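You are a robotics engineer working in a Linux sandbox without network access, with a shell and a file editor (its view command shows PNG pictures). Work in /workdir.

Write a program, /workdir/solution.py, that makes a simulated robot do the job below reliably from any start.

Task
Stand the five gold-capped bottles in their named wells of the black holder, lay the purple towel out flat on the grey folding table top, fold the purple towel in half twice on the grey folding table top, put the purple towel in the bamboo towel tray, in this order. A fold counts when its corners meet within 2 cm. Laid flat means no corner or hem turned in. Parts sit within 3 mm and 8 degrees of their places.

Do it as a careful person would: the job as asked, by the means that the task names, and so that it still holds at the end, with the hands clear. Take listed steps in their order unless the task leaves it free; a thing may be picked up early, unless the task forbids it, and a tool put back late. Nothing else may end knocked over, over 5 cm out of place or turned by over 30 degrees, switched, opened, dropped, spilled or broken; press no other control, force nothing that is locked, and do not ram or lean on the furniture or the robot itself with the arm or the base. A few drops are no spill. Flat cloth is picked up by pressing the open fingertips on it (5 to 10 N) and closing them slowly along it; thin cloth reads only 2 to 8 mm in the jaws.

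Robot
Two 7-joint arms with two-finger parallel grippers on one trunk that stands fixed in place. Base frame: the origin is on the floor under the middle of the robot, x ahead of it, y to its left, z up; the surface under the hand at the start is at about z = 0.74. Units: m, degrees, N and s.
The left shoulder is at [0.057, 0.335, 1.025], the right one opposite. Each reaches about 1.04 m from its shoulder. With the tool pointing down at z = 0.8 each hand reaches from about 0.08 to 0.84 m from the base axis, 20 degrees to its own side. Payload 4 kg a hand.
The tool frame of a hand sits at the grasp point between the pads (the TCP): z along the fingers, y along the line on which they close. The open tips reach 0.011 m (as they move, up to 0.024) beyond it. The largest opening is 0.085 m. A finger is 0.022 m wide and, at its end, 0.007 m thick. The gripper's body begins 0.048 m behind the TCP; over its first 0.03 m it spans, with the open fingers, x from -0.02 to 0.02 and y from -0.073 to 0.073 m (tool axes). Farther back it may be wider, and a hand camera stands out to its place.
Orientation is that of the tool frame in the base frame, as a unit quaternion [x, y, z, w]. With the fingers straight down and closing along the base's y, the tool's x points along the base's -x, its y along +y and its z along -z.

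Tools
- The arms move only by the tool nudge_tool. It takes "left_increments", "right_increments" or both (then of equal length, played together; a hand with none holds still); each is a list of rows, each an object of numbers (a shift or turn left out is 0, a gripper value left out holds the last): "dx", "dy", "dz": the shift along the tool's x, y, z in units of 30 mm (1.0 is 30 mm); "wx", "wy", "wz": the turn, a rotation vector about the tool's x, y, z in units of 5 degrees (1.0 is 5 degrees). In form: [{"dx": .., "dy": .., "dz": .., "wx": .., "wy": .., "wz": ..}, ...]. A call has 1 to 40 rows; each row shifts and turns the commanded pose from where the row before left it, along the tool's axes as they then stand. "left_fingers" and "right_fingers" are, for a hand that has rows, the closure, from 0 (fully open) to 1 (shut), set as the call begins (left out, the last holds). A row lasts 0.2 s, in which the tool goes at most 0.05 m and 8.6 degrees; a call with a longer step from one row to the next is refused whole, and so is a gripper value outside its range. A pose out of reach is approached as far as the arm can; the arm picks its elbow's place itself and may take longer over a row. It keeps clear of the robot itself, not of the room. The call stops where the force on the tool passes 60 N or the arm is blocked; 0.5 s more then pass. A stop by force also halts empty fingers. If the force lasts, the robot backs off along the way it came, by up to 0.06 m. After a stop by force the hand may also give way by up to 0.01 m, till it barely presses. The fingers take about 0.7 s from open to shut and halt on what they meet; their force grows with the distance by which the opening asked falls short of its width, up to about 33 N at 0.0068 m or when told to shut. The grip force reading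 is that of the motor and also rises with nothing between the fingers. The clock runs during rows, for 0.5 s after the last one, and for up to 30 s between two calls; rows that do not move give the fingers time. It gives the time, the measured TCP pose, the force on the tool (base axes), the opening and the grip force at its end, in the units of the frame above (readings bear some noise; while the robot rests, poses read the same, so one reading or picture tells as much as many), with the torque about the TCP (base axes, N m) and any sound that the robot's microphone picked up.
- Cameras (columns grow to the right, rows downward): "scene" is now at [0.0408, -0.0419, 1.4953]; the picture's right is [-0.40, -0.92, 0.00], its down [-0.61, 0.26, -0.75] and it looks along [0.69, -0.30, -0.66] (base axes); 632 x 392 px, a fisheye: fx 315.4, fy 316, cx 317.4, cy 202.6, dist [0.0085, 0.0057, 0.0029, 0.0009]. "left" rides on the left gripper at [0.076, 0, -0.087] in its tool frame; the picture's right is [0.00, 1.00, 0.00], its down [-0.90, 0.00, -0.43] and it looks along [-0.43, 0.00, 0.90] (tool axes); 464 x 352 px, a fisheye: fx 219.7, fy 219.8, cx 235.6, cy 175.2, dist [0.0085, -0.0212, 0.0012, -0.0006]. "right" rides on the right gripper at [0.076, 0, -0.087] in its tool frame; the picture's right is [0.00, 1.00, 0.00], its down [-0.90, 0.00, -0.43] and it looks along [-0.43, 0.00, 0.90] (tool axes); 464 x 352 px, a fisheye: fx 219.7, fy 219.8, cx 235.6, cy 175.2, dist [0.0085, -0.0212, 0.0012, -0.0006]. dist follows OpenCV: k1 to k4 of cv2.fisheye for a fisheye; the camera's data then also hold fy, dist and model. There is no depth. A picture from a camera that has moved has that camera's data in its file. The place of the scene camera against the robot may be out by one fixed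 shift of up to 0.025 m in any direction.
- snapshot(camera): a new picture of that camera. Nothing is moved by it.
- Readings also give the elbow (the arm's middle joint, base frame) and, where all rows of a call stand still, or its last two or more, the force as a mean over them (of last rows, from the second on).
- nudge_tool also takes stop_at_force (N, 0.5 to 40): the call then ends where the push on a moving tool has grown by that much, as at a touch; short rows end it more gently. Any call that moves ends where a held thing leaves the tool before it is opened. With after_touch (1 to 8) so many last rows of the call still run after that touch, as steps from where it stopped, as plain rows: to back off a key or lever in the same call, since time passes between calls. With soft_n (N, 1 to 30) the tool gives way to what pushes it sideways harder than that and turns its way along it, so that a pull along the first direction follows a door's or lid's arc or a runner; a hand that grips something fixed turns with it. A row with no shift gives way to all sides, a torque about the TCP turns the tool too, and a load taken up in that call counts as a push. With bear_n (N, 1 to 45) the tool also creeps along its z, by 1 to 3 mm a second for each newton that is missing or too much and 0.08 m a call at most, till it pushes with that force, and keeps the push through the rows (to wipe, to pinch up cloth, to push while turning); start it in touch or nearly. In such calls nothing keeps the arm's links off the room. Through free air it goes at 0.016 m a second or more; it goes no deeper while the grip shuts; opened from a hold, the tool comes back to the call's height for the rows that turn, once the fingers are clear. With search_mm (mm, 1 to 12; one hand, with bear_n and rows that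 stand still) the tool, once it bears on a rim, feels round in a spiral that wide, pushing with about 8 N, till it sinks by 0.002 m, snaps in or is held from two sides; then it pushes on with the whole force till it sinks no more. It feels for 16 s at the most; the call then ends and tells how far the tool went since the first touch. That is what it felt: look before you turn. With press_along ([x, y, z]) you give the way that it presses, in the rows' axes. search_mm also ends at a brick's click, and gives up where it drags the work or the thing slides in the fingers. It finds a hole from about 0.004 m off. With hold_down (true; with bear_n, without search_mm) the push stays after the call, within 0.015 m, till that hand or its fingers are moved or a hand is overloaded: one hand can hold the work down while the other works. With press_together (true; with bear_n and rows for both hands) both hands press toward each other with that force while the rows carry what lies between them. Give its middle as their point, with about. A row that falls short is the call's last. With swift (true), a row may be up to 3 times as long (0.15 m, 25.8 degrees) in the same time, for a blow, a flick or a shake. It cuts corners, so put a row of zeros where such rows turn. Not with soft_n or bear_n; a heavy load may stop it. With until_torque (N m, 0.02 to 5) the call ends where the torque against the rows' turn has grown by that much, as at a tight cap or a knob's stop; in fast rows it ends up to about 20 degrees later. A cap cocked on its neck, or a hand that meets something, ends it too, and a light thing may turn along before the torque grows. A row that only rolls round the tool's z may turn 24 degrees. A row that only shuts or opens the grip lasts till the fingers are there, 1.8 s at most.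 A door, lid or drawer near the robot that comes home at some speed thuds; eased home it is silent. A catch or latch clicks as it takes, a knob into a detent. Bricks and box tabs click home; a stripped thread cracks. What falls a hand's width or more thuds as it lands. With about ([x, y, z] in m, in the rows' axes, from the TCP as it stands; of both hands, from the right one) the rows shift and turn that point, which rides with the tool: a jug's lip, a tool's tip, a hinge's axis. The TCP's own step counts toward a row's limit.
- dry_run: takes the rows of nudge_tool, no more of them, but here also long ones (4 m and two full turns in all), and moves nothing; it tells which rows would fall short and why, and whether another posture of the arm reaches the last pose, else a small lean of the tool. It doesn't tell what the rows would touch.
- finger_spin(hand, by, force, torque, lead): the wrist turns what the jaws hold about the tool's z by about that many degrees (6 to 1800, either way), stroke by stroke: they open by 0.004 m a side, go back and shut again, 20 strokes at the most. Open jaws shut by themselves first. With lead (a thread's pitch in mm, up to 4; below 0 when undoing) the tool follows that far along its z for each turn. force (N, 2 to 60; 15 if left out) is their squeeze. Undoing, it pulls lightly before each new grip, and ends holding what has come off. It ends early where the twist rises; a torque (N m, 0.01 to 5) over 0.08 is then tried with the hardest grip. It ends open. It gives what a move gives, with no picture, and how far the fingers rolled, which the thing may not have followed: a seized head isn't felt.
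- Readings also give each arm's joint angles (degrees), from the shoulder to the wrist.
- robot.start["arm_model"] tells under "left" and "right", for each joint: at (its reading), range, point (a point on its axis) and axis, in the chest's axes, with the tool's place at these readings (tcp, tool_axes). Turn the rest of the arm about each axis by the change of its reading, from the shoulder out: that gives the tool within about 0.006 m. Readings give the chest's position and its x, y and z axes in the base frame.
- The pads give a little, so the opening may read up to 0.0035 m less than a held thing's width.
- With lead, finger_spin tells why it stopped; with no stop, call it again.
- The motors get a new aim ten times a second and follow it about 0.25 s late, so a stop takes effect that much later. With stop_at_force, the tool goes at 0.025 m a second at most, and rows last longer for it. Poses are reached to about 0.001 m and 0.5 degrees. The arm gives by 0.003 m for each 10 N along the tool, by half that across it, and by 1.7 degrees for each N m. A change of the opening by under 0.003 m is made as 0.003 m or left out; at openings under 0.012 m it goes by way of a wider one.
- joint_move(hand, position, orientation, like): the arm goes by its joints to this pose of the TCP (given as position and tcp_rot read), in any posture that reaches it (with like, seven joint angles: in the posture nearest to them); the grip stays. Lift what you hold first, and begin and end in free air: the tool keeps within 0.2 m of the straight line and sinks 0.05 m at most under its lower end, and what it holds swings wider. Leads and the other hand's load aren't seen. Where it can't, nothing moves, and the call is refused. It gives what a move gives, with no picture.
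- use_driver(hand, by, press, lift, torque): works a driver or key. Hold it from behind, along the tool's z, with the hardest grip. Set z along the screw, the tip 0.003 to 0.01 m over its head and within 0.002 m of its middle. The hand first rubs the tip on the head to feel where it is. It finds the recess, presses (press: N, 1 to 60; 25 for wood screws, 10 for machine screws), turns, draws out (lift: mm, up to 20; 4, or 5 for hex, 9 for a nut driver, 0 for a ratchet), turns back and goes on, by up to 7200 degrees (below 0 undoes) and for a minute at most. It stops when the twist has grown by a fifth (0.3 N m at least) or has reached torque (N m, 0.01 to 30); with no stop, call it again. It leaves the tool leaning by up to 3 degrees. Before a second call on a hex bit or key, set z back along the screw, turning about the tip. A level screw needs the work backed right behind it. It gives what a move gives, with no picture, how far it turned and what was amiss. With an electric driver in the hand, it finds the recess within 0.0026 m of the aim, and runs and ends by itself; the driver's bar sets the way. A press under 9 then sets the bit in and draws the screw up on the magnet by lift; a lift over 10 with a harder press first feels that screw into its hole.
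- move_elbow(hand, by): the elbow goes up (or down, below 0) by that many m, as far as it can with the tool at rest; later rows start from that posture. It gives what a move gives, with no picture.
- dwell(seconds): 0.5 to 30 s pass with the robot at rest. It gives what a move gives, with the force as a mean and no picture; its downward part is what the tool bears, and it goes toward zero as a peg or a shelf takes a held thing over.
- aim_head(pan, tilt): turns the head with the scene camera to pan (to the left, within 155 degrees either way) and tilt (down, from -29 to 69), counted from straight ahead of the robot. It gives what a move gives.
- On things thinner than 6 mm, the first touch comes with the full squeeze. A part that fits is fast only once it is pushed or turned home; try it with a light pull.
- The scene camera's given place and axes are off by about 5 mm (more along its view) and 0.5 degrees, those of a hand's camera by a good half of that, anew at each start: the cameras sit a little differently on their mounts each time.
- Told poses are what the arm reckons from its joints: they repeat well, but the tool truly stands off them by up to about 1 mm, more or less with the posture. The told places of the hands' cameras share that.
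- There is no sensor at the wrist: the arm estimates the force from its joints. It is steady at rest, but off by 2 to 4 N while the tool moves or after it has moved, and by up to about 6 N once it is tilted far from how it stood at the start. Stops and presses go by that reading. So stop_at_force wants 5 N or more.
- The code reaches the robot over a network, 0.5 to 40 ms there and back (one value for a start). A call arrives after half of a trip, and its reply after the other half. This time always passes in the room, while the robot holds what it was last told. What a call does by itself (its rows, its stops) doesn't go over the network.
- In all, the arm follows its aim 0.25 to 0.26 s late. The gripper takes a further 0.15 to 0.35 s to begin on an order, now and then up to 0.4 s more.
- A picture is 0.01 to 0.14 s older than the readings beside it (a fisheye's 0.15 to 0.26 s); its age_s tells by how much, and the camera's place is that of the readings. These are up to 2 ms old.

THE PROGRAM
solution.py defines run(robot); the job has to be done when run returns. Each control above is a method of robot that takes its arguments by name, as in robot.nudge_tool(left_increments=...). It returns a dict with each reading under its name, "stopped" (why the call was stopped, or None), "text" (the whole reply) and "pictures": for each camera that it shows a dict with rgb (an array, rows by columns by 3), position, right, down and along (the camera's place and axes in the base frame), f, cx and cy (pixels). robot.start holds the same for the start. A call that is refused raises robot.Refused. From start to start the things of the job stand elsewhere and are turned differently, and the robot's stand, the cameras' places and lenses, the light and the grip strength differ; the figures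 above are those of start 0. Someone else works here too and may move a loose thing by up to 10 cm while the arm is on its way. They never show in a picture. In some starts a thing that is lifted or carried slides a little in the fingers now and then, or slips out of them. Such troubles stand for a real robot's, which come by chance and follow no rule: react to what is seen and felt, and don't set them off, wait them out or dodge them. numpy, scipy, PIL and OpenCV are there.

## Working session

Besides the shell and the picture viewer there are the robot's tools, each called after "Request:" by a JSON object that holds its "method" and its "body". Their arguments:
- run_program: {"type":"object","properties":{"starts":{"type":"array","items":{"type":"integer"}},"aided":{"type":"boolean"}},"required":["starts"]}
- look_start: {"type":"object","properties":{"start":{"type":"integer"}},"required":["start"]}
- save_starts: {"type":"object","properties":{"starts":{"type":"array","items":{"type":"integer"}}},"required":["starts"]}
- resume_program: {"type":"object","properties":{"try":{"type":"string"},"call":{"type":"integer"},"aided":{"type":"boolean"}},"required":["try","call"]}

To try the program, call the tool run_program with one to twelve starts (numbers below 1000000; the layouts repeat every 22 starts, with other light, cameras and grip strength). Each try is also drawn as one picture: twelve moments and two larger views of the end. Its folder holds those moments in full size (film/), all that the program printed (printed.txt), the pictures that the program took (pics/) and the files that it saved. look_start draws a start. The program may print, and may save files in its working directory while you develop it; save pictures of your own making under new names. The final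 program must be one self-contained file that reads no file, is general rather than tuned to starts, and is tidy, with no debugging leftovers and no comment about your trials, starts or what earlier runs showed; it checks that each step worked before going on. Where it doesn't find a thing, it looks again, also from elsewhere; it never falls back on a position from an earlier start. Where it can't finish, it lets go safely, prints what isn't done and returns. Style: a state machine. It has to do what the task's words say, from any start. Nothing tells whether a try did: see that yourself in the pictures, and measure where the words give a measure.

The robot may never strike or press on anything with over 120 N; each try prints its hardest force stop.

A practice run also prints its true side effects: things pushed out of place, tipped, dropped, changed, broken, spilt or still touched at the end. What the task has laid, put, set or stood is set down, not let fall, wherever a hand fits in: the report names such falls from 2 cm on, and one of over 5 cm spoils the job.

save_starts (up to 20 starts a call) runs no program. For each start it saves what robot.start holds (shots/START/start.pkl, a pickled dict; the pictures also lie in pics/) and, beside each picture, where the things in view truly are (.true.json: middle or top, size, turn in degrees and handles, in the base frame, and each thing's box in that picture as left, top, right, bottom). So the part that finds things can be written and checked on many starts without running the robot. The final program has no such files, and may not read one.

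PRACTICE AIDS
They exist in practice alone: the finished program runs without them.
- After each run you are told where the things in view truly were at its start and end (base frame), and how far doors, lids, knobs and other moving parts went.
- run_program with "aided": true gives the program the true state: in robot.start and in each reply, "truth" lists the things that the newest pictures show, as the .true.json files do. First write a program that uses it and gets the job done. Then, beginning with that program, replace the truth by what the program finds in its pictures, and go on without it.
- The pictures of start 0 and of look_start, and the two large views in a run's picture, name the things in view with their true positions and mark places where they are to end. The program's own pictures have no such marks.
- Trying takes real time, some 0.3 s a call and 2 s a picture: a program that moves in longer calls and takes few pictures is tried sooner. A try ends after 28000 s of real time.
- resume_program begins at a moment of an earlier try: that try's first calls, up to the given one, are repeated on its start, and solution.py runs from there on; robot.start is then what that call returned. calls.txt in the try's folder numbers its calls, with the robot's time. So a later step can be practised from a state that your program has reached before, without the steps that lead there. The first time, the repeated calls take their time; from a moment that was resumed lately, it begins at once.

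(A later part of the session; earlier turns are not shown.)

```bash
cd /workdir; cat src/a_base.py
```

```text
"""Stand five bottles in their wells, then spread the towel, fold it twice and put it in the tray.

The program is a state machine (class Job). Every state looks first, acts, and names the next
state; a step that did not work leads back to a look. The left hand's camera does the measuring,
after it has been calibrated on the labels of the holder.

A pose is the vector [x, y, z, yaw, lean_x, lean_y]: the TCP in the base frame, the turn of the
downward tool about the vertical, and the direction and angle by which the fingers lean.
Units are metres, degrees and newtons.
"""
import collections
import copy
import itertools

import cv2
import numpy as np
from scipy import ndimage, optimize
from scipy.spatial.transform import Rotation

LEFT, RIGHT = "left", "right"
HANDS = (LEFT, RIGHT)
SIDE = {LEFT: 1, RIGHT: -1}

# The robot
SHOULDER = {LEFT: np.array([0.057, 0.335, 1.025]), RIGHT: np.array([0.057, -0.335, 1.025])}
UPPER_ARM, FOREARM, WRIST_TO_TCP = 0.4208, 0.3143, 0.3095
WRIST_NEAREST, WRIST_FARTHEST, WRIST_BEND = 0.275, 0.705, 102.0
ELBOW_NEAREST = 0.07    # ahead of the shoulder; straight above it the first joint spins
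YAW_MIDDLE, YAW_SPAN = 140.0, 140.0
FULL_OPENING = 0.0853
CAMERA_ON_TOOL = np.array([0.076, 0.0, -0.087])
VIEWING_LEAN = 6.0
POINTING_DOWN = Rotation.from_quat([0, 1, 0, 0])

# The things
TABLE_Z = 0.74
TABLE_SIZE = np.array([0.6, 1.26])
TRAY_SIZE, TRAY_FLOOR_Z, TRAY_RIM_Z = 0.235, 0.745, 0.762
HOLDER_SIZE, HOLDER_TOP_Z = np.array([0.068, 0.232]), 0.762
WELL_PITCH, WELL_FLOOR_Z = 0.0456, 0.747
LABEL_WIDTH = 0.016
BOTTLE_WIDTH, BODY_HEIGHT, BOTTLE_HEIGHT, CAP_RADIUS = 0.028, 0.04, 0.074, 0.008
TOWEL_SIDE, TOWEL_Z = 0.316, 0.743

# Tints, as the logarithms of red and of blue over green, relative to the table top
BOTTLE_TINTS = {"white": np.array([0.043, -0.043]), "red": np.array([0.62, -0.04]),
                "pink": np.array([0.29, 0.04]), "blue": np.array([-0.19, 0.2]),
                "green": np.array([-0.26, -0.31])}
BAMBOO, PURPLE = np.array([0.25, -0.37]), np.array([0.28, 0.42])

SQUARE = np.array([[0.5, 0.5], [-0.5, 0.5], [-0.5, -0.5], [0.5, -0.5]])


class Setback(Exception):
    """A step did not go as planned."""


# ---------------------------------------------------------------------------------------------
# Geometry
# ---------------------------------------------------------------------------------------------

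def norm(vector):
    return np.linalg.norm(vector, axis=-1)


def unit(vector):
    return vector / np.maximum(norm(vector), 1e-9)[..., None]


def direction(degrees):
    return np.stack([np.cos(np.radians(degrees)), np.sin(np.radians(degrees))], -1)


def heading(vector):
    return np.degrees(np.arctan2(vector[..., 1], vector[..., 0]))


def wrap(degrees, period=360.0):
    return (degrees + period / 2) % period - period / 2


def turned(points, degrees):
    """Plane points turned about the origin."""
    return np.asarray(points) @ direction(np.array([degrees, degrees + 90.0]))


def at_height(points, z):
    points = np.asarray(points, float)
    return np.concatenate([points[..., :2], np.broadcast_to(z, points.shape[:-1])[..., None]], -1)


def pose_at(xy, z, yaw, lean=(0.0, 0.0)):
    return np.array([xy[0], xy[1], z, yaw, lean[0], lean[1]], float)


def shifted(pose, xy=(0.0, 0.0), z=0.0):
    return pose + pose_at(xy, z, 0.0)


def leaning(lean):
    return Rotation.from_rotvec([lean[1], -lean[0], 0.0], degrees=True)


def rotation_of(pose):
    return leaning(pose[4:]) * Rotation.from_euler("z", pose[3], degrees=True) * POINTING_DOWN


def pose_from(position, rotation, near_yaw):
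    axis = rotation.apply([0, 0, 1])
    lean = unit(axis[:2]) * np.degrees(np.arccos(np.clip(-axis[2], -1, 1)))
    yaw = (leaning(lean).inv() * rotation * POINTING_DOWN.inv()).as_rotvec(degrees=True)[2]
    return pose_at(position, position[2], near_yaw + wrap(yaw - near_yaw), lean)


def tool_axis(pose):
    sine, cosine = direction(norm(pose[4:]))[::-1]
    return np.array([*unit(pose[4:]) * sine, -cosine])


def tip_length(opening):
    """How far the fingertips reach beyond the TCP."""
    return np.interp(opening, [0.025, 0.042, 0.051, 0.068, 0.085],
                     [0.024, 0.0222, 0.0208, 0.0168, 0.0107])


def tip_of(pose):
    return pose[:3] + tool_axis(pose) * tip_length(0.0)


def tip_pose(xy, z, yaw, lean=(0.0, 0.0), opening=0.0):
    """The pose that puts the point between the fingertips at xy, z."""
    pose = pose_at(xy, z, yaw, lean)
    pose[:3] -= tool_axis(pose) * tip_length(opening)
    return pose


def strain(hand, pose):
    """1 where a pose is too far off or bends the wrist too much, -1 where too near, else 0."""
    axis = tool_axis(pose)
    to_wrist = pose[:3] - WRIST_TO_TCP * axis - SHOULDER[hand]
    span = norm(to_wrist)
    if not WRIST_NEAREST < span < WRIST_FARTHEST:
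        return 1 if span >= WRIST_FARTHEST else -1
    along = to_wrist / span
    cosine = (FOREARM ** 2 + span ** 2 - UPPER_ARM ** 2) / (2 * FOREARM * span)
    forearm = along * cosine - unit([0, 0, 1] - along * along[2]) * np.sqrt(1 - cosine ** 2)
    if (to_wrist - FOREARM * forearm)[:2] @ unit(to_wrist[:2]) < ELBOW_NEAREST:
        return -1
    return int(forearm @ axis < np.cos(np.radians(WRIST_BEND)))


def within_reach(hand, pose, pivot=None):
    """The pose, leaned about a pivot (the fingertips) as little as the arm needs to reach it."""
    pivot = tip_of(pose) if pivot is None else pivot
    arm = rotation_of(pose).inv().apply(pose[:3] - pivot)
    outward = unit(pivot[:2] - SHOULDER[hand][:2])
    pose = pose.copy()
    while strain(hand, pose) and norm(pose[4:]) < 75:
        pose[4:] += 0.5 * outward * strain(hand, pose)
        pose[:3] = pivot + rotation_of(pose).apply(arm)
    return pose


def usable_yaws(hand, yaw, period):
    """The equivalents of a yaw that the wrist can take."""
    middle = SIDE[hand] * YAW_MIDDLE
    options = middle + wrap(yaw - middle, period) + period * np.arange(-2, 3)
    return [option for option in options if abs(option - middle) <= YAW_SPAN]


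def subdivide(paths, step, turn=8.0):
    """Equally many poses for each hand along their waypoints, the first ones left out."""
    legs = [np.diff(path, axis=0) for path in paths.values()]
    sizes = [np.maximum(norm(leg[:, :3]) / step, (abs(leg[:, 3]) + norm(leg[:, 4:])) / turn)
             for leg in legs]
    counts = np.maximum(1, np.ceil(np.max(sizes, 0))).astype(int)
    return {hand: [a + (b - a) * (i + 1) / count
                   for a, b, count in zip(path, path[1:], counts) for i in range(count)]
            for hand, path in paths.items()}


# ---------------------------------------------------------------------------------------------
# Motion
# ---------------------------------------------------------------------------------------------

class Arms:
    """Moves the hands through poses of the base frame and keeps the newest readings."""

    MAX_ROWS = 40

    def __init__(self, robot):
        self.robot = robot
        self.pose = {}
        for hand in HANDS:
            roll = robot.start[hand + "_joint angles"][6]
            self.pose[hand] = pose_at((0, 0), 0, SIDE[hand] * (YAW_MIDDLE - roll))
        self.take(robot.start)

    def take(self, reading):
        self.reading = reading
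        for hand in HANDS:
            rotation = Rotation.from_quat(reading[hand + "_tcp_rot"])
            self.pose[hand] = pose_from(reading[hand + "_position"], rotation, self.pose[hand][3])

    def opening(self, hand):
        return self.reading[hand + "_grip_width"]

    def rows(self, hand, poses):
        rows = []
        for a, b in zip([self.pose[hand]] + poses, poses):
            back = rotation_of(a).inv()
            shift = back.apply(b[:3] - a[:3]) / 0.03
            turn = (back * rotation_of(b)).as_rotvec(degrees=True) / 5.0
            rows.append(dict(zip(("dx", "dy", "dz", "wx", "wy", "wz"), map(float, [*shift, *turn]))))
        return rows

    def waypoints(self, targets):
        return {hand: [self.pose[hand], *np.atleast_2d(path)] for hand, path in targets.items()}

    def move(self, targets, step=0.045, opening=None, rest=0, lean_freely=False, **options):
        """Go through the waypoints of each hand. Tells whether an awaited touch ended the move."""
        poses = subdivide(self.waypoints(targets), step)
        if lean_freely:
            eased = {hand: [within_reach(hand, pose) for pose in poses[hand]] for hand in poses}
            poses = subdivide(self.waypoints(eased), 0.049, 8.4)
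        poses = {hand: path + path[-1:] * rest for hand, path in poses.items()}
        if opening is not None:
            closure = float(np.clip(1 - opening / FULL_OPENING, 0, 1))
            options.update({hand + "_fingers": closure for hand in poses})
        for first in range(0, max(map(len, poses.values())), self.MAX_ROWS):
            part = {hand: path[first:first + self.MAX_ROWS] for hand, path in poses.items()}
            rows = {hand + "_increments": self.rows(hand, path) for hand, path in part.items()}
            reading = self.robot.nudge_tool(**rows, **options)
            for hand, path in part.items():
                self.pose[hand] = path[len(path) // 2 if reading["stopped"] else -1]
            self.take(reading)
            missed = max(norm((self.pose[hand] - path[-1])[:3]) for hand, path in part.items())
            if "short by" in reading["text"] and missed > 0.005:
                raise Setback("a pose was out of reach")
            if reading["stopped"]:
                if "stop_at_force" in options and "left the tool" not in reading["stopped"]:
                    return True
                raise Setback(reading["stopped"])
        return False

    def shift(self, hands, xy=(0.0, 0.0), z=0.0, **options):
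        return self.move({hand: shifted(self.pose[hand], xy, z) for hand in hands}, **options)

    def set_opening(self, hands, opening, **options):
        self.shift(hands, opening=opening, **options)

    def travel(self, targets, clear_z, **options):
        """Go to the targets by way of a height that is clear of the things on the table."""
        paths = {}
        for hand, target in targets.items():
            ends = (self.pose[hand], target)
            paths[hand] = [shifted(end, z=max(0.0, clear_z - end[2])) for end in ends] + [target]
        self.move(paths, lean_freely=True, **options)

    def untangle(self, hand):
        """Where the shoulder has wound itself up, go to the same pose in the usual posture."""
        angles, pose = self.reading[hand + "_joint angles"], self.pose[hand]
        if angles[1] < 0 or max(abs(angles[0]), abs(angles[2]), abs(angles[4])) > 140:
            pose = within_reach(hand, pose_at(pose, max(pose[2], 1.0), pose[3]))
            self.move({hand: pose})
            swing = -SIDE[hand] * heading(pose[:2] - SHOULDER[hand][:2])
            like = [swing, 35.0, 0.0, 75.0, 0.0, 70.0, 180.0 - SIDE[hand] * pose[3] - swing]
            self.take(self.robot.joint_move(hand=hand, position=pose[:3].tolist(), like=like,
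                                            orientation=rotation_of(pose).as_quat().tolist()))

    def can_follow(self, targets):
        """Whether the hands could pass through these waypoints."""
        poses = subdivide(self.waypoints(targets), 0.2, 60.0)
        rows = {hand + "_increments": self.rows(hand, path) for hand, path in poses.items()}
        try:
            reply = self.robot.dry_run(**rows)
        except self.robot.Refused:
            return False
        return not any("would fall short" in key for key in reply)


# ---------------------------------------------------------------------------------------------
# Pictures
# ---------------------------------------------------------------------------------------------

class Grid:
    """A level raster in the base frame: rows run along x, columns along y."""

    def __init__(self, centre, size, cell):
        self.cell = cell
        self.shape = tuple(np.round(np.broadcast_to(size, 2) / cell).astype(int))
        self.origin = np.asarray(centre)[:2] - (np.array(self.shape) - 1) * cell / 2
        self.points = self.place(np.stack(np.indices(self.shape), -1))

    def place(self, index):
        return self.origin + np.asarray(index) * self.cell

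    def best(self, score):
        return self.place(np.unravel_index(np.argmax(score), self.shape))

    def read(self, image, points):
        index = np.moveaxis((points - self.origin) / self.cell, -1, 0)
        return ndimage.map_coordinates(image, index, order=1, output=float, mode="nearest")


class Box:
    """A level rectangle."""

    def __init__(self, centre, yaw, size):
        self.centre, self.yaw, self.size = np.array(centre[:2]), yaw, np.broadcast_to(size, 2)

    def place(self, local):
        return self.centre + turned(local, self.yaw)

    def local(self, points):
        return turned(points[..., :2] - self.centre, -self.yaw)

    def distance(self, points):
        """How far points lie outside; negative within."""
        return (abs(self.local(points)) - self.size / 2).max(-1)

    def corners(self):
        return self.place(SQUARE * self.size)


class View:
    """A fisheye picture with its camera. mount corrects the camera's told place and axes."""

    def __init__(self, picture, mount=np.zeros(6)):
        self.picture = picture
        axes = np.array([picture[key] for key in ("right", "down", "along")])
        self.position = picture["position"] + mount[:3] @ axes
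        self.axes = Rotation.from_rotvec(mount[3:]).as_matrix() @ axes
        self.image = picture["rgb"]

    def rays(self, points):
        """The directions of points of the room, in the camera's axes."""
        return unit((points - self.position) @ self.axes.T)

    def hits(self, rays, z):
        """Where rays meet the level z."""
        along = rays @ self.axes
        reach = (z - self.position[2]) / np.minimum(along[..., 2], -1e-3)
        return self.position[:2] + along[..., :2] * reach[..., None]

    def pixels(self, points):
        x, y, z = np.moveaxis(self.rays(points), -1, 0)
        radius = np.maximum(np.hypot(x, y), 1e-9)
        angle = np.arctan2(radius, z)
        scale = angle * np.polyval([*self.picture["dist"][::-1], 1.0], angle ** 2) / radius
        return np.stack([self.picture["cx"] + self.picture["f"] * x * scale,
                         self.picture["cy"] + self.picture["fy"] * y * scale], -1)

    def pixel_rays(self):
        """The ray of every pixel; the slight distortion is left out."""
        rows, columns = np.indices(self.image.shape[:2])
        plane = np.stack([(columns - self.picture["cx"]) / self.picture["f"],
                          (rows - self.picture["cy"]) / self.picture["fy"]], -1)
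        angle = norm(plane)[..., None]
        return np.concatenate([unit(plane) * np.sin(angle), np.cos(angle)], -1)

    def sample(self, image, points, z):
        """The values that an image of this view has at a sheet of points on the level z."""
        pixels = self.pixels(at_height(points, z)).astype(np.float32)
        return cv2.remap(image.astype(np.float32), pixels[..., 0], pixels[..., 1], cv2.INTER_CUBIC)

    def balance(self, table):
        """Express brightness and tint relative to the table top, whatever the light."""
        spots = table.place(Grid((0, 0), table.size - 0.06, 0.01).points)
        colours = self.sample(self.image, spots, TABLE_Z).reshape(-1, 3)
        grey = (colours.min(1) > 60) & (colours.max(1) < 1.35 * colours.min(1))
        reference = np.median(colours[grey], 0) if grey.sum() > 30 else np.full(3, 150.0)
        self.colour = self.image / reference
        logs = np.log(self.colour + 0.03)
        self.brightness = logs.mean(-1)
        self.tint = logs[..., [0, 2]] - logs[..., [1]]
        return self

    def like_table(self):
        tint = cv2.GaussianBlur(self.tint, (0, 0), 1.0)
        return (norm(tint) < 0.045) & (abs(self.brightness) < 0.45)

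    def hidden(self):
        """The dark areas that reach in from the picture's lower edge: the hand and the lens rim."""
        labels, _ = ndimage.label((self.brightness < -0.8) & (norm(self.tint) < 0.3))
        return np.isin(labels, labels[-1][labels[-1] > 0])

    def likeness(self, tint, hue_range=25.0):
        """0 at the table's tint and at other hues, 1 at the given tint."""
        same_hue = abs(wrap(heading(self.tint) - heading(tint))) < hue_range
        return np.where(same_hue, self.tint @ tint / (tint @ tint), 0.0)


def viewpoint(xy, height, yaw):
    """The pose in which the left camera looks down on xy, which shows above the fingers."""
    pose = pose_at(xy, TABLE_Z + height, yaw, direction(yaw + 180.0) * VIEWING_LEAN)
    pose[:3] -= rotation_of(pose).apply(CAMERA_ON_TOOL)
    return within_reach(LEFT, pose, at_height(xy, TABLE_Z))
```

```bash
cd /workdir; cat src/b_things.py src/c_bottles.py
```

```text
# ---------------------------------------------------------------------------------------------
# Finding the table, the tray and the holder
# ---------------------------------------------------------------------------------------------

def match_box(grid, signal, size, yaws, band, within=np.inf):
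    """The box whose inner rim stands out most from its surroundings, and by how much."""
    patch = Grid((0, 0), (2 * int(norm(np.broadcast_to(size, 2) / 2 + band) / grid.cell) + 1) * grid.cell,
                 grid.cell)
    found = []
    for yaw in yaws:
        distance = Box((0, 0), yaw, size).distance(patch.points)
        inside, outside = (distance <= 0) & (distance > -band), (distance > 0) & (distance < band)
        score = cv2.filter2D(signal.astype(np.float32), -1,
                             inside / inside.sum() - outside / outside.sum(),
                             borderType=cv2.BORDER_CONSTANT)
        score[norm(grid.points - grid.points.mean((0, 1))) > within] = -np.inf
        found.append((Box(grid.best(score), yaw, size), score.max()))
    return max(found, key=lambda match: match[1])


def find_table(view):
    """The top is the large area of even grey in front of the robot."""
    view.balance(Box((0.6, -0.2), 0.0, (0.4, 0.7)))
    grid = Grid((0.65, 0.0), (1.5, 2.8), 0.008)
    grey = view.sample(view.like_table(), grid.points, TABLE_Z) > 0.5
    signal = ndimage.binary_fill_holes(ndimage.binary_closing(grey, iterations=2))
    table, contrast = match_box(grid, signal, TABLE_SIZE, np.arange(-8, 9), 0.04)
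    return table if contrast > 0.5 else None


def fit_table(views, table):
    """The top once more, from closer views that show only a part of its rim."""
    grid = Grid(table.centre, table.size + 0.18, 0.004)
    signal = sum(view.sample(np.where(view.like_table(), 1, -1) * (view.brightness > -0.7),
                             grid.points, TABLE_Z) for view in views)
    return match_box(grid, signal, TABLE_SIZE, table.yaw + np.arange(-2, 2.5), 0.015, 0.06)[0]


def find_tray(view, table):
    grid = Grid(table.centre, table.size + 0.04, 0.003)
    wood = (view.likeness(BAMBOO, 16) > 0.55) & (view.likeness(BAMBOO, 16) < 2.2)
    signal = view.sample(wood, grid.points, TRAY_RIM_Z) * (table.distance(grid.points) < 0.01)
    tray, contrast = match_box(grid, signal, TRAY_SIZE, np.arange(-45, 45, 3), 0.03)
    return tray if contrast > 0.5 else None


def free_room(view, table):
    """A grid on the table, and how far each of its points is from any thing but the towel."""
    grid = Grid(table.centre, table.size + 0.04, 0.005)
    towel = ndimage.binary_dilation(view.likeness(PURPLE, 32) > 0.3, iterations=4)
    taken = view.sample(view.like_table() | towel, grid.points, TABLE_Z) < 0.5
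    taken = ndimage.binary_opening(taken & (table.distance(grid.points) < -0.03), iterations=2)
    return grid, ndimage.distance_transform_cdt(~taken) * grid.cell


def darkness(view):
    return (1.0 - view.colour.max(-1)).clip(0.0, 0.6)


def find_holder(view, table):
    """The holder roughly, turned so that its labels lie toward its own -x."""
    grid = Grid(table.centre, table.size, 0.003)
    seen = view.sample(view.image.max(-1) > 12, grid.points, HOLDER_TOP_Z) > 0.5
    signal = view.sample(darkness(view), grid.points, HOLDER_TOP_Z) * seen
    signal *= table.distance(view.hits(view.rays(at_height(grid.points, HOLDER_TOP_Z)), TABLE_Z)) < 0
    size = HOLDER_SIZE - (LABEL_WIDTH, 0)
    dark, contrast = match_box(grid, signal, size, np.arange(-90, 90, 3), 0.012)
    if contrast < 0.12:
        return None
    options = [Box(dark.place((-side * LABEL_WIDTH / 2, 0)), dark.yaw + 90 * (1 - side), HOLDER_SIZE)
               for side in (1, -1)]
    return max(options, key=lambda holder: norm(label_tints(view, holder)).sum())


def well_centre(holder, index):
    return holder.place((0.0, (index - 2) * WELL_PITCH))


def label_tints(view, holder):
    patch = Grid(((LABEL_WIDTH - HOLDER_SIZE[0]) / 2, 0), (0.008, 0.028), 0.002).points
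    spots = [well_centre(holder, index) + turned(patch, holder.yaw) for index in range(5)]
    return np.array([np.median(view.sample(view.tint, spot, HOLDER_TOP_Z), (0, 1)) for spot in spots])


def read_labels(view, holder):
    """The index of each bottle's well, or None where the labels' colours do not fit."""
    misfit = norm(np.array(list(BOTTLE_TINTS.values()))[:, None] - label_tints(view, holder))
    bottles, wells = optimize.linear_sum_assignment(misfit)
    return dict(zip(BOTTLE_TINTS, wells)) if np.median(misfit[bottles, wells]) < 0.2 else None


def holder_edges(view, holder, reach):
    """Rays to the rim of the holder's dark part, with their levels and the model's sides."""
    near, far, end = LABEL_WIDTH - HOLDER_SIZE[0] / 2, HOLDER_SIZE[0] / 2, HOLDER_SIZE[1] / 2
    lengthwise, across = np.linspace(-0.11, 0.11, 45), np.linspace(-0.011, 0.029, 21)
    sides = [((1, 0), far, lengthwise), ((-1, 0), -near, lengthwise),
             ((0, 1), end, across), ((0, -1), end, across)]
    offsets = np.arange(-reach, reach, 0.00025)
    signal, found = darkness(view), []
    for normal, distance, along in sides:
        normal = np.array(normal, float)
        wall_shows = holder.local(view.position) @ normal > distance and normal[0] >= 0
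        z = TABLE_Z if wall_shows else HOLDER_TOP_Z
        local = along[:, None, None] * abs(normal[::-1]) + (distance + offsets)[:, None] * normal
        points = holder.place(local)
        fall = -ndimage.gaussian_filter1d(view.sample(signal, points, z), 3, order=1)
        for row, index in enumerate(fall.argmax(1)):
            if fall[row, index] > 0.008 and 0 < index < len(offsets) - 1:
                found.append([*view.rays(at_height(points[row, index], z)), z, *normal, distance])
    return np.array(found).reshape(-1, 7)


def fit_holder(views, holder, mount, calibrate=False):
    """The holder's exact place, and with calibrate the camera's mount. None where it isn't there."""
    for reach in (0.009, 0.004, 0.0025):
        edges = [holder_edges(place_camera(view, mount), holder, reach) for view in views]

        def misfit(values):
            box = Box(values[:2], np.degrees(values[2]), HOLDER_SIZE)
            change = values[3:] if calibrate else mount
            gaps = [(box.local(View(view.picture, change).hits(edge[:, :3], edge[:, 3]))
                     * edge[:, 4:6]).sum(1) - edge[:, 6] for view, edge in zip(views, edges)]
            prior = values[3:] * (0.01, 0.01, 0.005, 0.02, 0.02, 0.02)[:len(values) - 3]
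            return np.concatenate(gaps + [prior] * 100)

        if min(map(len, edges)) < 40:
            return None, mount
        guess = [*holder.centre, np.radians(holder.yaw), *(mount if calibrate else ())]
        fit = optimize.least_squares(misfit, guess, loss="cauchy", f_scale=reach / 5, x_scale=0.001)
        holder = Box(fit.x[:2], np.degrees(fit.x[2]), HOLDER_SIZE)
        mount = fit.x[3:] if calibrate else mount
    fits = np.sum(abs(fit.fun[:sum(map(len, edges))]) < 0.001) > 55 * len(views)
    return (holder if fits else None), mount


def place_camera(view, mount):
    """The same view with another correction of the camera's mount."""
    moved = copy.copy(view)
    View.__init__(moved, view.picture, mount)
    return moved
# ---------------------------------------------------------------------------------------------
# Finding the bottles
# ---------------------------------------------------------------------------------------------

class Bottle:
    """Where a bottle is: the middle of its body, and its yaw or the heading of its cap."""

    def __init__(self, centre, yaw, foot_z=TABLE_Z, lying=False):
        self.centre, self.yaw, self.foot_z, self.lying = np.array(centre), yaw, foot_z, lying

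    def solids(self):
        """The corner points of the body, as far as it is not sunk in a well, and of the cap."""
        half, bevel = BOTTLE_WIDTH / 2, 0.0015
        rim = np.concatenate([turned([[half, half - bevel], [half - bevel, half]], 90 * quarter)
                              for quarter in range(4)])
        ring = direction(np.arange(0, 360, 22.5)) * CAP_RADIUS
        sunk = HOLDER_TOP_Z - self.foot_z if self.foot_z == WELL_FLOOR_Z else 0.003
        solids = []
        body = [(rim, sunk), (rim, BODY_HEIGHT - 0.002), (rim * 0.88, BODY_HEIGHT)]
        for levels in (body, [(ring, BODY_HEIGHT), (ring, BOTTLE_HEIGHT - 0.001)]):
            points = np.concatenate([at_height(outline, level) for outline, level in levels])
            if self.lying:
                points = points[:, ::-1] + (-BODY_HEIGHT / 2, 0.0, half)
            solids.append(at_height(self.centre + turned(points[:, :2], self.yaw),
                                    self.foot_z + points[:, 2]))
        return solids

    def distance(self, points):
        """How far points lie from the bottle's axis, seen from above."""
        length = (-BODY_HEIGHT / 2 + 0.01, BOTTLE_HEIGHT - BODY_HEIGHT / 2 - 0.01)
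        along = ((points - self.centre) @ direction(self.yaw)).clip(*length) * self.lying
        return norm(points - self.centre - along[..., None] * direction(self.yaw))


class BottleFinder:
    """Fits the outline of a bottle to the pixels of its colour in one view."""

    ZOOM = 3

    def __init__(self, view, table, holder):
        self.view, self.table, self.holder = view, table, holder
        rays = view.pixel_rays()
        self.over_table = table.distance(view.hits(rays, TABLE_Z)) < 0.0
        labels = Box(holder.place(((LABEL_WIDTH - HOLDER_SIZE[0]) / 2, 0)), holder.yaw,
                     (LABEL_WIDTH, HOLDER_SIZE[1]))
        self.on_labels = np.min([labels.distance(view.hits(rays, z))
                                 for z in np.linspace(TABLE_Z, HOLDER_TOP_Z, 4)], 0) < 0.003
        self.rays = rays

    def strength(self, name):
        """How strongly each pixel shows this bottle's colour: 1 on its body, 0 on the table."""
        view, tint = self.view, BOTTLE_TINTS[name]
        if name != "white":
            return view.likeness(tint) * (view.brightness > -1.6)
        soft = cv2.GaussianBlur(view.tint, (0, 0), 0.8)
        warm = np.maximum(soft @ tint / (tint @ tint), view.brightness / 0.4)
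        return warm.clip(0, 1) * (norm(soft) < 0.17) * (view.brightness > -0.6)

    def evidence(self, name):
        """From -1 to 1: how much each pixel looks like the body of this bottle or its pale label."""
        levels = (0.0, 0.7, 1.0) if name == "white" else (0.12, 0.38, 0.8)
        evidence = np.interp(self.strength(name), levels, (-1.0, 0.4, 1.0))
        unsure = self.on_labels | (~self.over_table if name in ("white", "pink") else False)
        return np.where(unsure, evidence.clip(-1, 0), evidence)

    def gold(self, name):
        """The same for its cap, which is yellower than the body that it mirrors, and gleams."""
        yellow = max(BOTTLE_TINTS[name][1], 0.0) / 2 - self.view.tint[..., 1]
        gold = np.minimum(yellow / 0.15 - 1, -self.evidence(name))
        return np.maximum(gold, np.where(self.view.colour.max(-1) > 1.35, 0.2, -1)).clip(-1, 1)

    def fit(self, name, guesses, least_match=0.25):
        """The bottle that fits best near the guesses, or None where none is."""
        middle = self.view.pixels(at_height(guesses[0].centre, guesses[0].foot_z + 0.03))
        corner, side = np.round(middle) - 70, 141
        maps = [cv2.resize(cv2.getRectSubPix(image.astype(np.float32), (side, side), tuple(corner + 70)),
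                           None, fx=self.ZOOM, fy=self.ZOOM)
                for image in (self.evidence(name), self.gold(name), self.strength(name))]

        def parts(bottle):
            canvas = np.zeros(maps[0].shape, np.uint8)
            for value, solid in enumerate(bottle.solids(), 1):
                pixels = (self.view.pixels(solid) - corner + 0.5) * self.ZOOM - 0.5
                cv2.fillConvexPoly(canvas, cv2.convexHull(np.int32(pixels * 16)), value, shift=4)
            return [image[canvas == value] for value, image in zip((1, 2, 1), maps)]

        def varied(guess, step):
            return Bottle(guess.centre + step[:2] * 0.003, guess.yaw + step[2] * 15,
                          guess.foot_z, guess.lying)

        def cost(bottle):
            body, cap, _ = parts(bottle)
            return -(body.sum() + 0.7 * cap.sum())

        def refined(guess, tolerance):
            simplex = np.vstack([np.zeros(3), np.eye(3)]) * tolerance * 10
            result = optimize.minimize(lambda step: cost(varied(guess, step)), np.zeros(3),
                                       method="Nelder-Mead",
                                       options=dict(initial_simplex=simplex, xatol=tolerance, fatol=1e9))
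            return varied(guess, result.x)

        best = min((refined(guess, 0.15) for guess in sorted(guesses, key=cost)[:4]), key=cost)
        best = refined(best, 0.03)
        body, cap, strength = parts(best)
        body_match, cap_match = (part.sum() / max(np.count_nonzero(part), 0.6 * part.size, 1)
                                 for part in (body, cap))
        if body_match < least_match or cap_match < 0.3 or not strength.size:
            return None
        best.match = body_match + cap_match
        return best if 0.85 < np.percentile(strength, 80) < 2.15 else None

    def near(self, name, bottle):
        """The bottle measured anew, or None if it is no longer about there."""
        guesses = [Bottle(bottle.centre, bottle.yaw + turn, bottle.foot_z, bottle.lying)
                   for turn in (0, -20, 20)]
        found = self.fit(name, guesses, 0.0)
        return found if found and norm(found.centre - bottle.centre) < 0.015 else None

    def search(self, name):
        """The bottle, standing or lying anywhere on the table in this view, or None."""
        evidence = self.evidence(name)
        labels, count = ndimage.label(ndimage.binary_opening(evidence > 0.2, np.ones((3, 3))))
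        beside_gold = ndimage.maximum_filter(ndimage.minimum_filter(self.gold(name), 3), 9) > 0.5
        blobs = []
        for index in range(1, count + 1):
            blob = labels == index
            spots = self.view.hits(self.rays[blob], TABLE_Z + 0.025)
            if self.table.distance(spots.mean(0)) < 0.02 and beside_gold[blob].any():
                blobs.append((evidence[blob].sum(), spots.mean(0)))
        found = []
        for _, spot in sorted(blobs, key=lambda blob: -blob[0])[:3]:
            away = unit(spot - self.view.position[:2]) * 0.004
            on_holder = self.holder.distance(spot) < 0
            for foot_z in (HOLDER_TOP_Z, WELL_FLOOR_Z) if on_holder else (TABLE_Z,):
                found.append(self.fit(name, [Bottle(spot + away, yaw, foot_z) for yaw in (0, 30, 60)]))
            foot_z = HOLDER_TOP_Z if on_holder else TABLE_Z
            found.append(self.fit(name, [Bottle(spot, yaw, foot_z, True) for yaw in range(0, 360, 20)]))
        return max(filter(None, found), key=lambda bottle: bottle.match, default=None)
```

```bash
cd /workdir; cat src/d_towel.py src/e_plans.py
```

```text
# ---------------------------------------------------------------------------------------------
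# Measuring the towel
# ---------------------------------------------------------------------------------------------

def fitted_line(points):
    """A point of the best line, its direction from the first point to the last, and the misfit."""
    middle = points.mean(0)
    along, across = np.linalg.svd(points - middle, full_matrices=False)[2]
    along = along * np.sign(along @ (points[-1] - points[0]))
    return middle, along, np.std((points - middle) @ across)


class Corner:
    """A point of the outline. doubt is low where it looks like a corner of the towel itself."""

    def __init__(self, ring):
        (a, ahead, bend_a), (b, back, bend_b) = fitted_line(ring[3:21]), fitted_line(ring[-3:-21:-1])
        self.sides = np.array([ahead, back])
        self.angle = (heading(back) - heading(ahead)) % 360
        self.inward = heading(ahead) + self.angle / 2
        meeting = a + ahead * np.linalg.lstsq(np.stack([ahead, -back], 1), b - a, rcond=None)[0][0]
        self.bluntness = norm(ring - meeting).min()
        self.point = meeting if self.bluntness < 0.005 else ring[0]
        self.doubt = (abs(self.angle - 90) / 12 + max(self.bluntness - 0.0015, 0) / 0.003
                      + (bend_a + bend_b) / 0.002)

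    def aims_at(self, other):
        """The angle between the way to another corner and the nearer one of the two sides."""
        return abs(wrap(heading(self.sides) - heading(other.point - self.point))).min()


class Outline:
    """The towel's outline: a counter-clockwise ring of points, 2 mm apart."""

    def __init__(self, ring, view, z):
        self.ring, self.view, self.z = ring, view, z
        hidden = ndimage.maximum_filter(view.hidden(), 5, mode="constant", cval=True)
        self.whole = not view.sample(hidden, ring[None], z).max() > 0.5
        self.cover = cv2.contourArea(np.float32(ring)) / TOWEL_SIDE ** 2
        centre, size, yaw = cv2.minAreaRect(np.float32(ring * 1000))
        self.box = Box(np.array(centre) / 1000, yaw, np.array(size) / 1000)
        angles = (heading(np.roll(ring, 12, 0) - ring) - heading(np.roll(ring, -12, 0) - ring)) % 360
        peaks = (angles == ndimage.minimum_filter1d(angles, 21, mode="wrap")) & (angles < 140)
        self.corners = [Corner(np.roll(ring, -index, 0)) for index in np.flatnonzero(peaks)]

    def flat_corners(self):
        """The four corners if the towel lies flat with nothing turned in, else None."""
        points = np.array([corner.point for corner in self.corners])
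        if len(points) != 4 or max(corner.doubt for corner in self.corners) > 2.0:
            return None
        sides = norm(points - np.roll(points, 1, 0))
        return points if abs(sides - TOWEL_SIDE).max() < 0.01 and self.cover > 0.97 else None

    def side(self, way):
        """The middle part of the side that faces this way."""
        out, along = turned(self.ring - self.box.centre, -way).T
        points = np.flatnonzero((out > 0) & (abs(along) < 0.36 * np.ptp(along)))
        return self.ring[points[np.argsort(along[points])]]

    def frame(self):
        """The box that is square to the far side and runs through the middles of all sides."""
        yaw = heading(fitted_line(self.side(wrap(self.box.yaw, 90)))[1]) - 90
        far, left, near, right = (np.median((self.side(way) - self.box.centre) @ direction(way))
                                  for way in yaw + np.arange(0, 360, 90))
        return Box(self.box.centre + turned((far - near, left - right), yaw) / 2, yaw,
                   (far + near, left + right))

    def rim(self, way, end, nearest=0.008, farthest=0.03):
        """The points of the side facing one way that lie so far from the side facing another."""
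        along = (self.side(end) @ direction(end)).mean() - self.ring @ direction(end)
        facing = (self.ring - self.box.centre) @ direction(way) > 0
        return self.ring[facing & (along > nearest) & (along < farthest)]

    def reach(self, way, end):
        """How far the towel extends one way, near its side that faces another way."""
        return np.max(self.rim(way, end) @ direction(way), initial=-1.0)

    def length(self, way, end):
        return self.reach(way, end) + self.reach(way + 180, end)

    def recess(self, way, end, deepest, nearest=0.014, farthest=0.055):
        """How far in from a side the hem of an upper layer shows as a line; 0 without a line."""
        rim = self.rim(way, end, nearest, farthest)
        if len(rim) < 5:
            return deepest
        depths = np.arange(-0.005, deepest + 0.005, 0.001)
        points = rim[np.argsort(rim @ direction(end)), None] - depths[:, None] * direction(way)
        brightness = self.view.sample(self.view.brightness, points, self.z)
        line = abs(ndimage.gaussian_filter(brightness, (2.0, 1.2), order=(0, 1))) > 0.021
        return np.median((depths * (line & (depths > 0.004) & (depths < deepest))).max(1))

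    def hems(self):
        """Ordered pairs of corners that may be the ends of one hem, each with its doubt."""
        for a, b in itertools.permutations(self.corners, 2):
            length = norm(a.point - b.point)
            if 0.19 < length < TOWEL_SIDE + 0.025:
                across = (self.ring - a.point) @ direction(heading(b.point - a.point) + 90)
                beyond = min(across.max(), -across.min())
                yield a, b, (min(a.doubt, 5) + min(b.doubt, 5) + abs(length - TOWEL_SIDE) / 0.04
                             + (a.aims_at(b) + b.aims_at(a)) / 30 + (beyond / 0.035) ** 2)


def find_towel(view, table, z=TOWEL_Z, cell=0.001):
    """The outline of the largest purple area over the table, or None."""
    grid = Grid(table.centre, table.size + 0.2, cell)
    purple = view.sample(view.likeness(PURPLE, 32) * (view.brightness > -1.6), grid.points, z)
    mask = cv2.GaussianBlur(purple.clip(0, 1), (0, 0), 0.001 / cell) > 0.5
    contours = cv2.findContours(np.uint8(mask), cv2.RETR_EXTERNAL, cv2.CHAIN_APPROX_NONE)[0]
    contour = max(contours, key=cv2.contourArea, default=None)
    if contour is None or cv2.contourArea(contour) * cell ** 2 < 0.004:
        return None
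    ring = ndimage.gaussian_filter1d(grid.place(contour[:, 0, ::-1]), 1.0, axis=0, mode="wrap")
    if cv2.contourArea(np.float32(ring), oriented=True) < 0:
        ring = ring[::-1]
    arc = np.cumsum(norm(ring - np.roll(ring, 1, 0)))
    even = np.linspace(0, arc[-1], int(arc[-1] / 0.002), endpoint=False)
    ring = np.stack([np.interp(even, arc, axis, period=arc[-1]) for axis in ring.T], 1)
    return Outline(ring, view, z)
# ---------------------------------------------------------------------------------------------
# Planning the pinches
# ---------------------------------------------------------------------------------------------

Pinch = collections.namedtuple("Pinch", "opening inset tilt thickness")
LOOSE_PINCH = Pinch(0.052, 0.02, 4.0, 0.004)
CORNER_PINCH = Pinch(0.042, 0.015, 4.0, 0.004)
EDGE_PINCH = Pinch(0.032, 0.012, 10.0, 0.01)
STACK_PINCH = Pinch(0.07, 0.03, 8.0, 0.014)
SIDE_LEANS = sorted(range(-33, 34, 3), key=abs)


class Grip:
    """A pinch astride the towel's rim, the outer finger on the table and a little lower.

    The inner finger stays where it presses on the cloth, so the closed tips stand at held.
    """

    def __init__(self, pinch, point, inward, yaw, side_lean):
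        self.pinch, self.point, self.inward, self.yaw = pinch, point, inward, yaw
        self.travel = (pinch.opening - pinch.thickness) / 2 * direction(inward)
        middle = point + pinch.inset * direction(inward)
        self.held = middle + self.travel
        self.outer_finger = middle - (pinch.opening / 2 + 0.004) * direction(inward)
        self.side_lean = side_lean
        rise = np.sin(np.radians([abs(side_lean), pinch.tilt])) @ (0.011, pinch.opening / 2 + 0.004)
        self.pose = self.carrying(middle, TABLE_Z + rise, yaw, pinch.tilt, pinch.opening)

    def carrying(self, xy, z, yaw, tilt=0.0, opening=0.0):
        """The pose that has the pinched cloth at xy, z, with the same lean to the side."""
        lean = self.side_lean * direction(yaw) + tilt * direction(self.inward + yaw - self.yaw)
        aside = 0.008 * np.tanh(self.side_lean / 10) * direction(yaw)
        return tip_pose(xy + aside, z, yaw, lean, opening)

    def fits(self, hand):
        return not (strain(hand, self.pose) or strain(hand, shifted(self.pose, self.travel)))


def corner_grips(hand, corner, clearance, pinch=LOOSE_PINCH):
    """The ways to pinch a corner with the fingers clear of other things, each with its cost."""
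    for skew in (0, -14, 14, -28, 28, -50, 50):
        inward = corner.inward + skew
        for yaw in usable_yaws(hand, inward + 90, 180):
            grips = (Grip(pinch, corner.point, inward, yaw, lean) for lean in SIDE_LEANS)
            grip = next((grip for grip in grips if grip.fits(hand)), None)
            if grip and clearance(np.array([grip.outer_finger, grip.held])).min() > 0.022:
                yield (grip.side_lean / 28) ** 2 + (skew / 20) ** 2, grip


def hem_grips(corners, clearance, pinch=LOOSE_PINCH):
    """The best grip of each hand on the ends of a hem, and its yaw once the hem is held square."""
    swing = wrap(90 - heading(corners[LEFT].point - corners[RIGHT].point))
    total, grips = (swing / 90) ** 2, {}
    for hand, corner in corners.items():
        options = []
        for cost, grip in corner_grips(hand, corner, clearance, pinch):
            slant = SIDE[hand] * wrap(grip.inward + swing)
            square = -45 if abs(slant) < 90 else -45 + 180 * np.sign(slant)
            yaw = grip.yaw + swing + SIDE[hand] * (square - slant)
            if abs(yaw - SIDE[hand] * YAW_MIDDLE) <= YAW_SPAN:
                options.append((cost, len(options), grip, yaw))
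        if not options or abs(swing) > 115:
            return np.inf, None
        cost, _, *grips[hand] = min(options)
        total += cost
    return total, grips


def plan_fold(hand, pinch, point, inward, goal, goal_height, turn, goal_tilt=0.0):
    """The grip and the arc of a fold, leaned to the side as far as the arm needs all the way."""
    phases = np.linspace(0, np.pi, 9)[1:]
    yaws = [yaw for yaw in usable_yaws(hand, inward + 90, 180)
            if abs(yaw + turn - SIDE[hand] * YAW_MIDDLE) <= YAW_SPAN]
    for lean, yaw in itertools.product(SIDE_LEANS, sorted(yaws, key=abs, reverse=True)):
        grip, arc = Grip(pinch, point, inward, yaw, lean), []
        for phase, part in zip(phases, (1 - np.cos(phases)) / 2):
            height = 0.01 + (goal_height - 0.01) * part + 0.11 * np.sin(phase)
            arc.append(grip.carrying(grip.held + (goal - grip.held) * part, TABLE_Z + height,
                                     yaw + turn * part, pinch.tilt + (goal_tilt - pinch.tilt) * part))
        if grip.fits(hand) and not any(strain(hand, pose) for pose in arc):
            return grip, arc
    return None


def plan_transfer(hand, pinch, point, inward, length, tray):
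    """The grip on the folded towel, the way up and over the tray, and the way down into it."""
    ways = wrap(tray.yaw + np.arange(0, 360, 90) + 45 * round(inward / 45 % 2) - inward)
    turn = ways[np.argmin(abs(ways))]
    yaws = sorted(usable_yaws(hand, inward + 90, 180), key=lambda yaw: abs(abs(yaw) - YAW_MIDDLE))
    for lean, yaw in itertools.product(SIDE_LEANS, yaws):
        grip = Grip(pinch, point, inward, yaw, lean)
        hanging = length - norm(grip.held - point)
        end = tray.centre + (length / 2 - hanging) * direction(inward + turn)
        rise = [(hanging * 0.7 * (1 - np.cos(phase)), hanging * np.sin(phase))
                for phase in np.radians([30, 60, 90])] + [(hanging * 0.7, hanging + 0.085)]
        up = [grip.carrying(grip.held + gone * direction(inward), TABLE_Z + 0.015 + height, yaw, pinch.tilt)
              for gone, height in rise]
        down = [grip.carrying(end + gone * direction(inward + turn), TRAY_FLOOR_Z + 0.02 + height,
                              yaw + turn, pinch.tilt) for gone, height in rise[::-1] + [(0, 0)]]
        if grip.fits(hand) and not any(strain(hand, pose) for pose in down[1:]):
            return grip, up + down[:1], down[1:], inward + turn
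    return None
```

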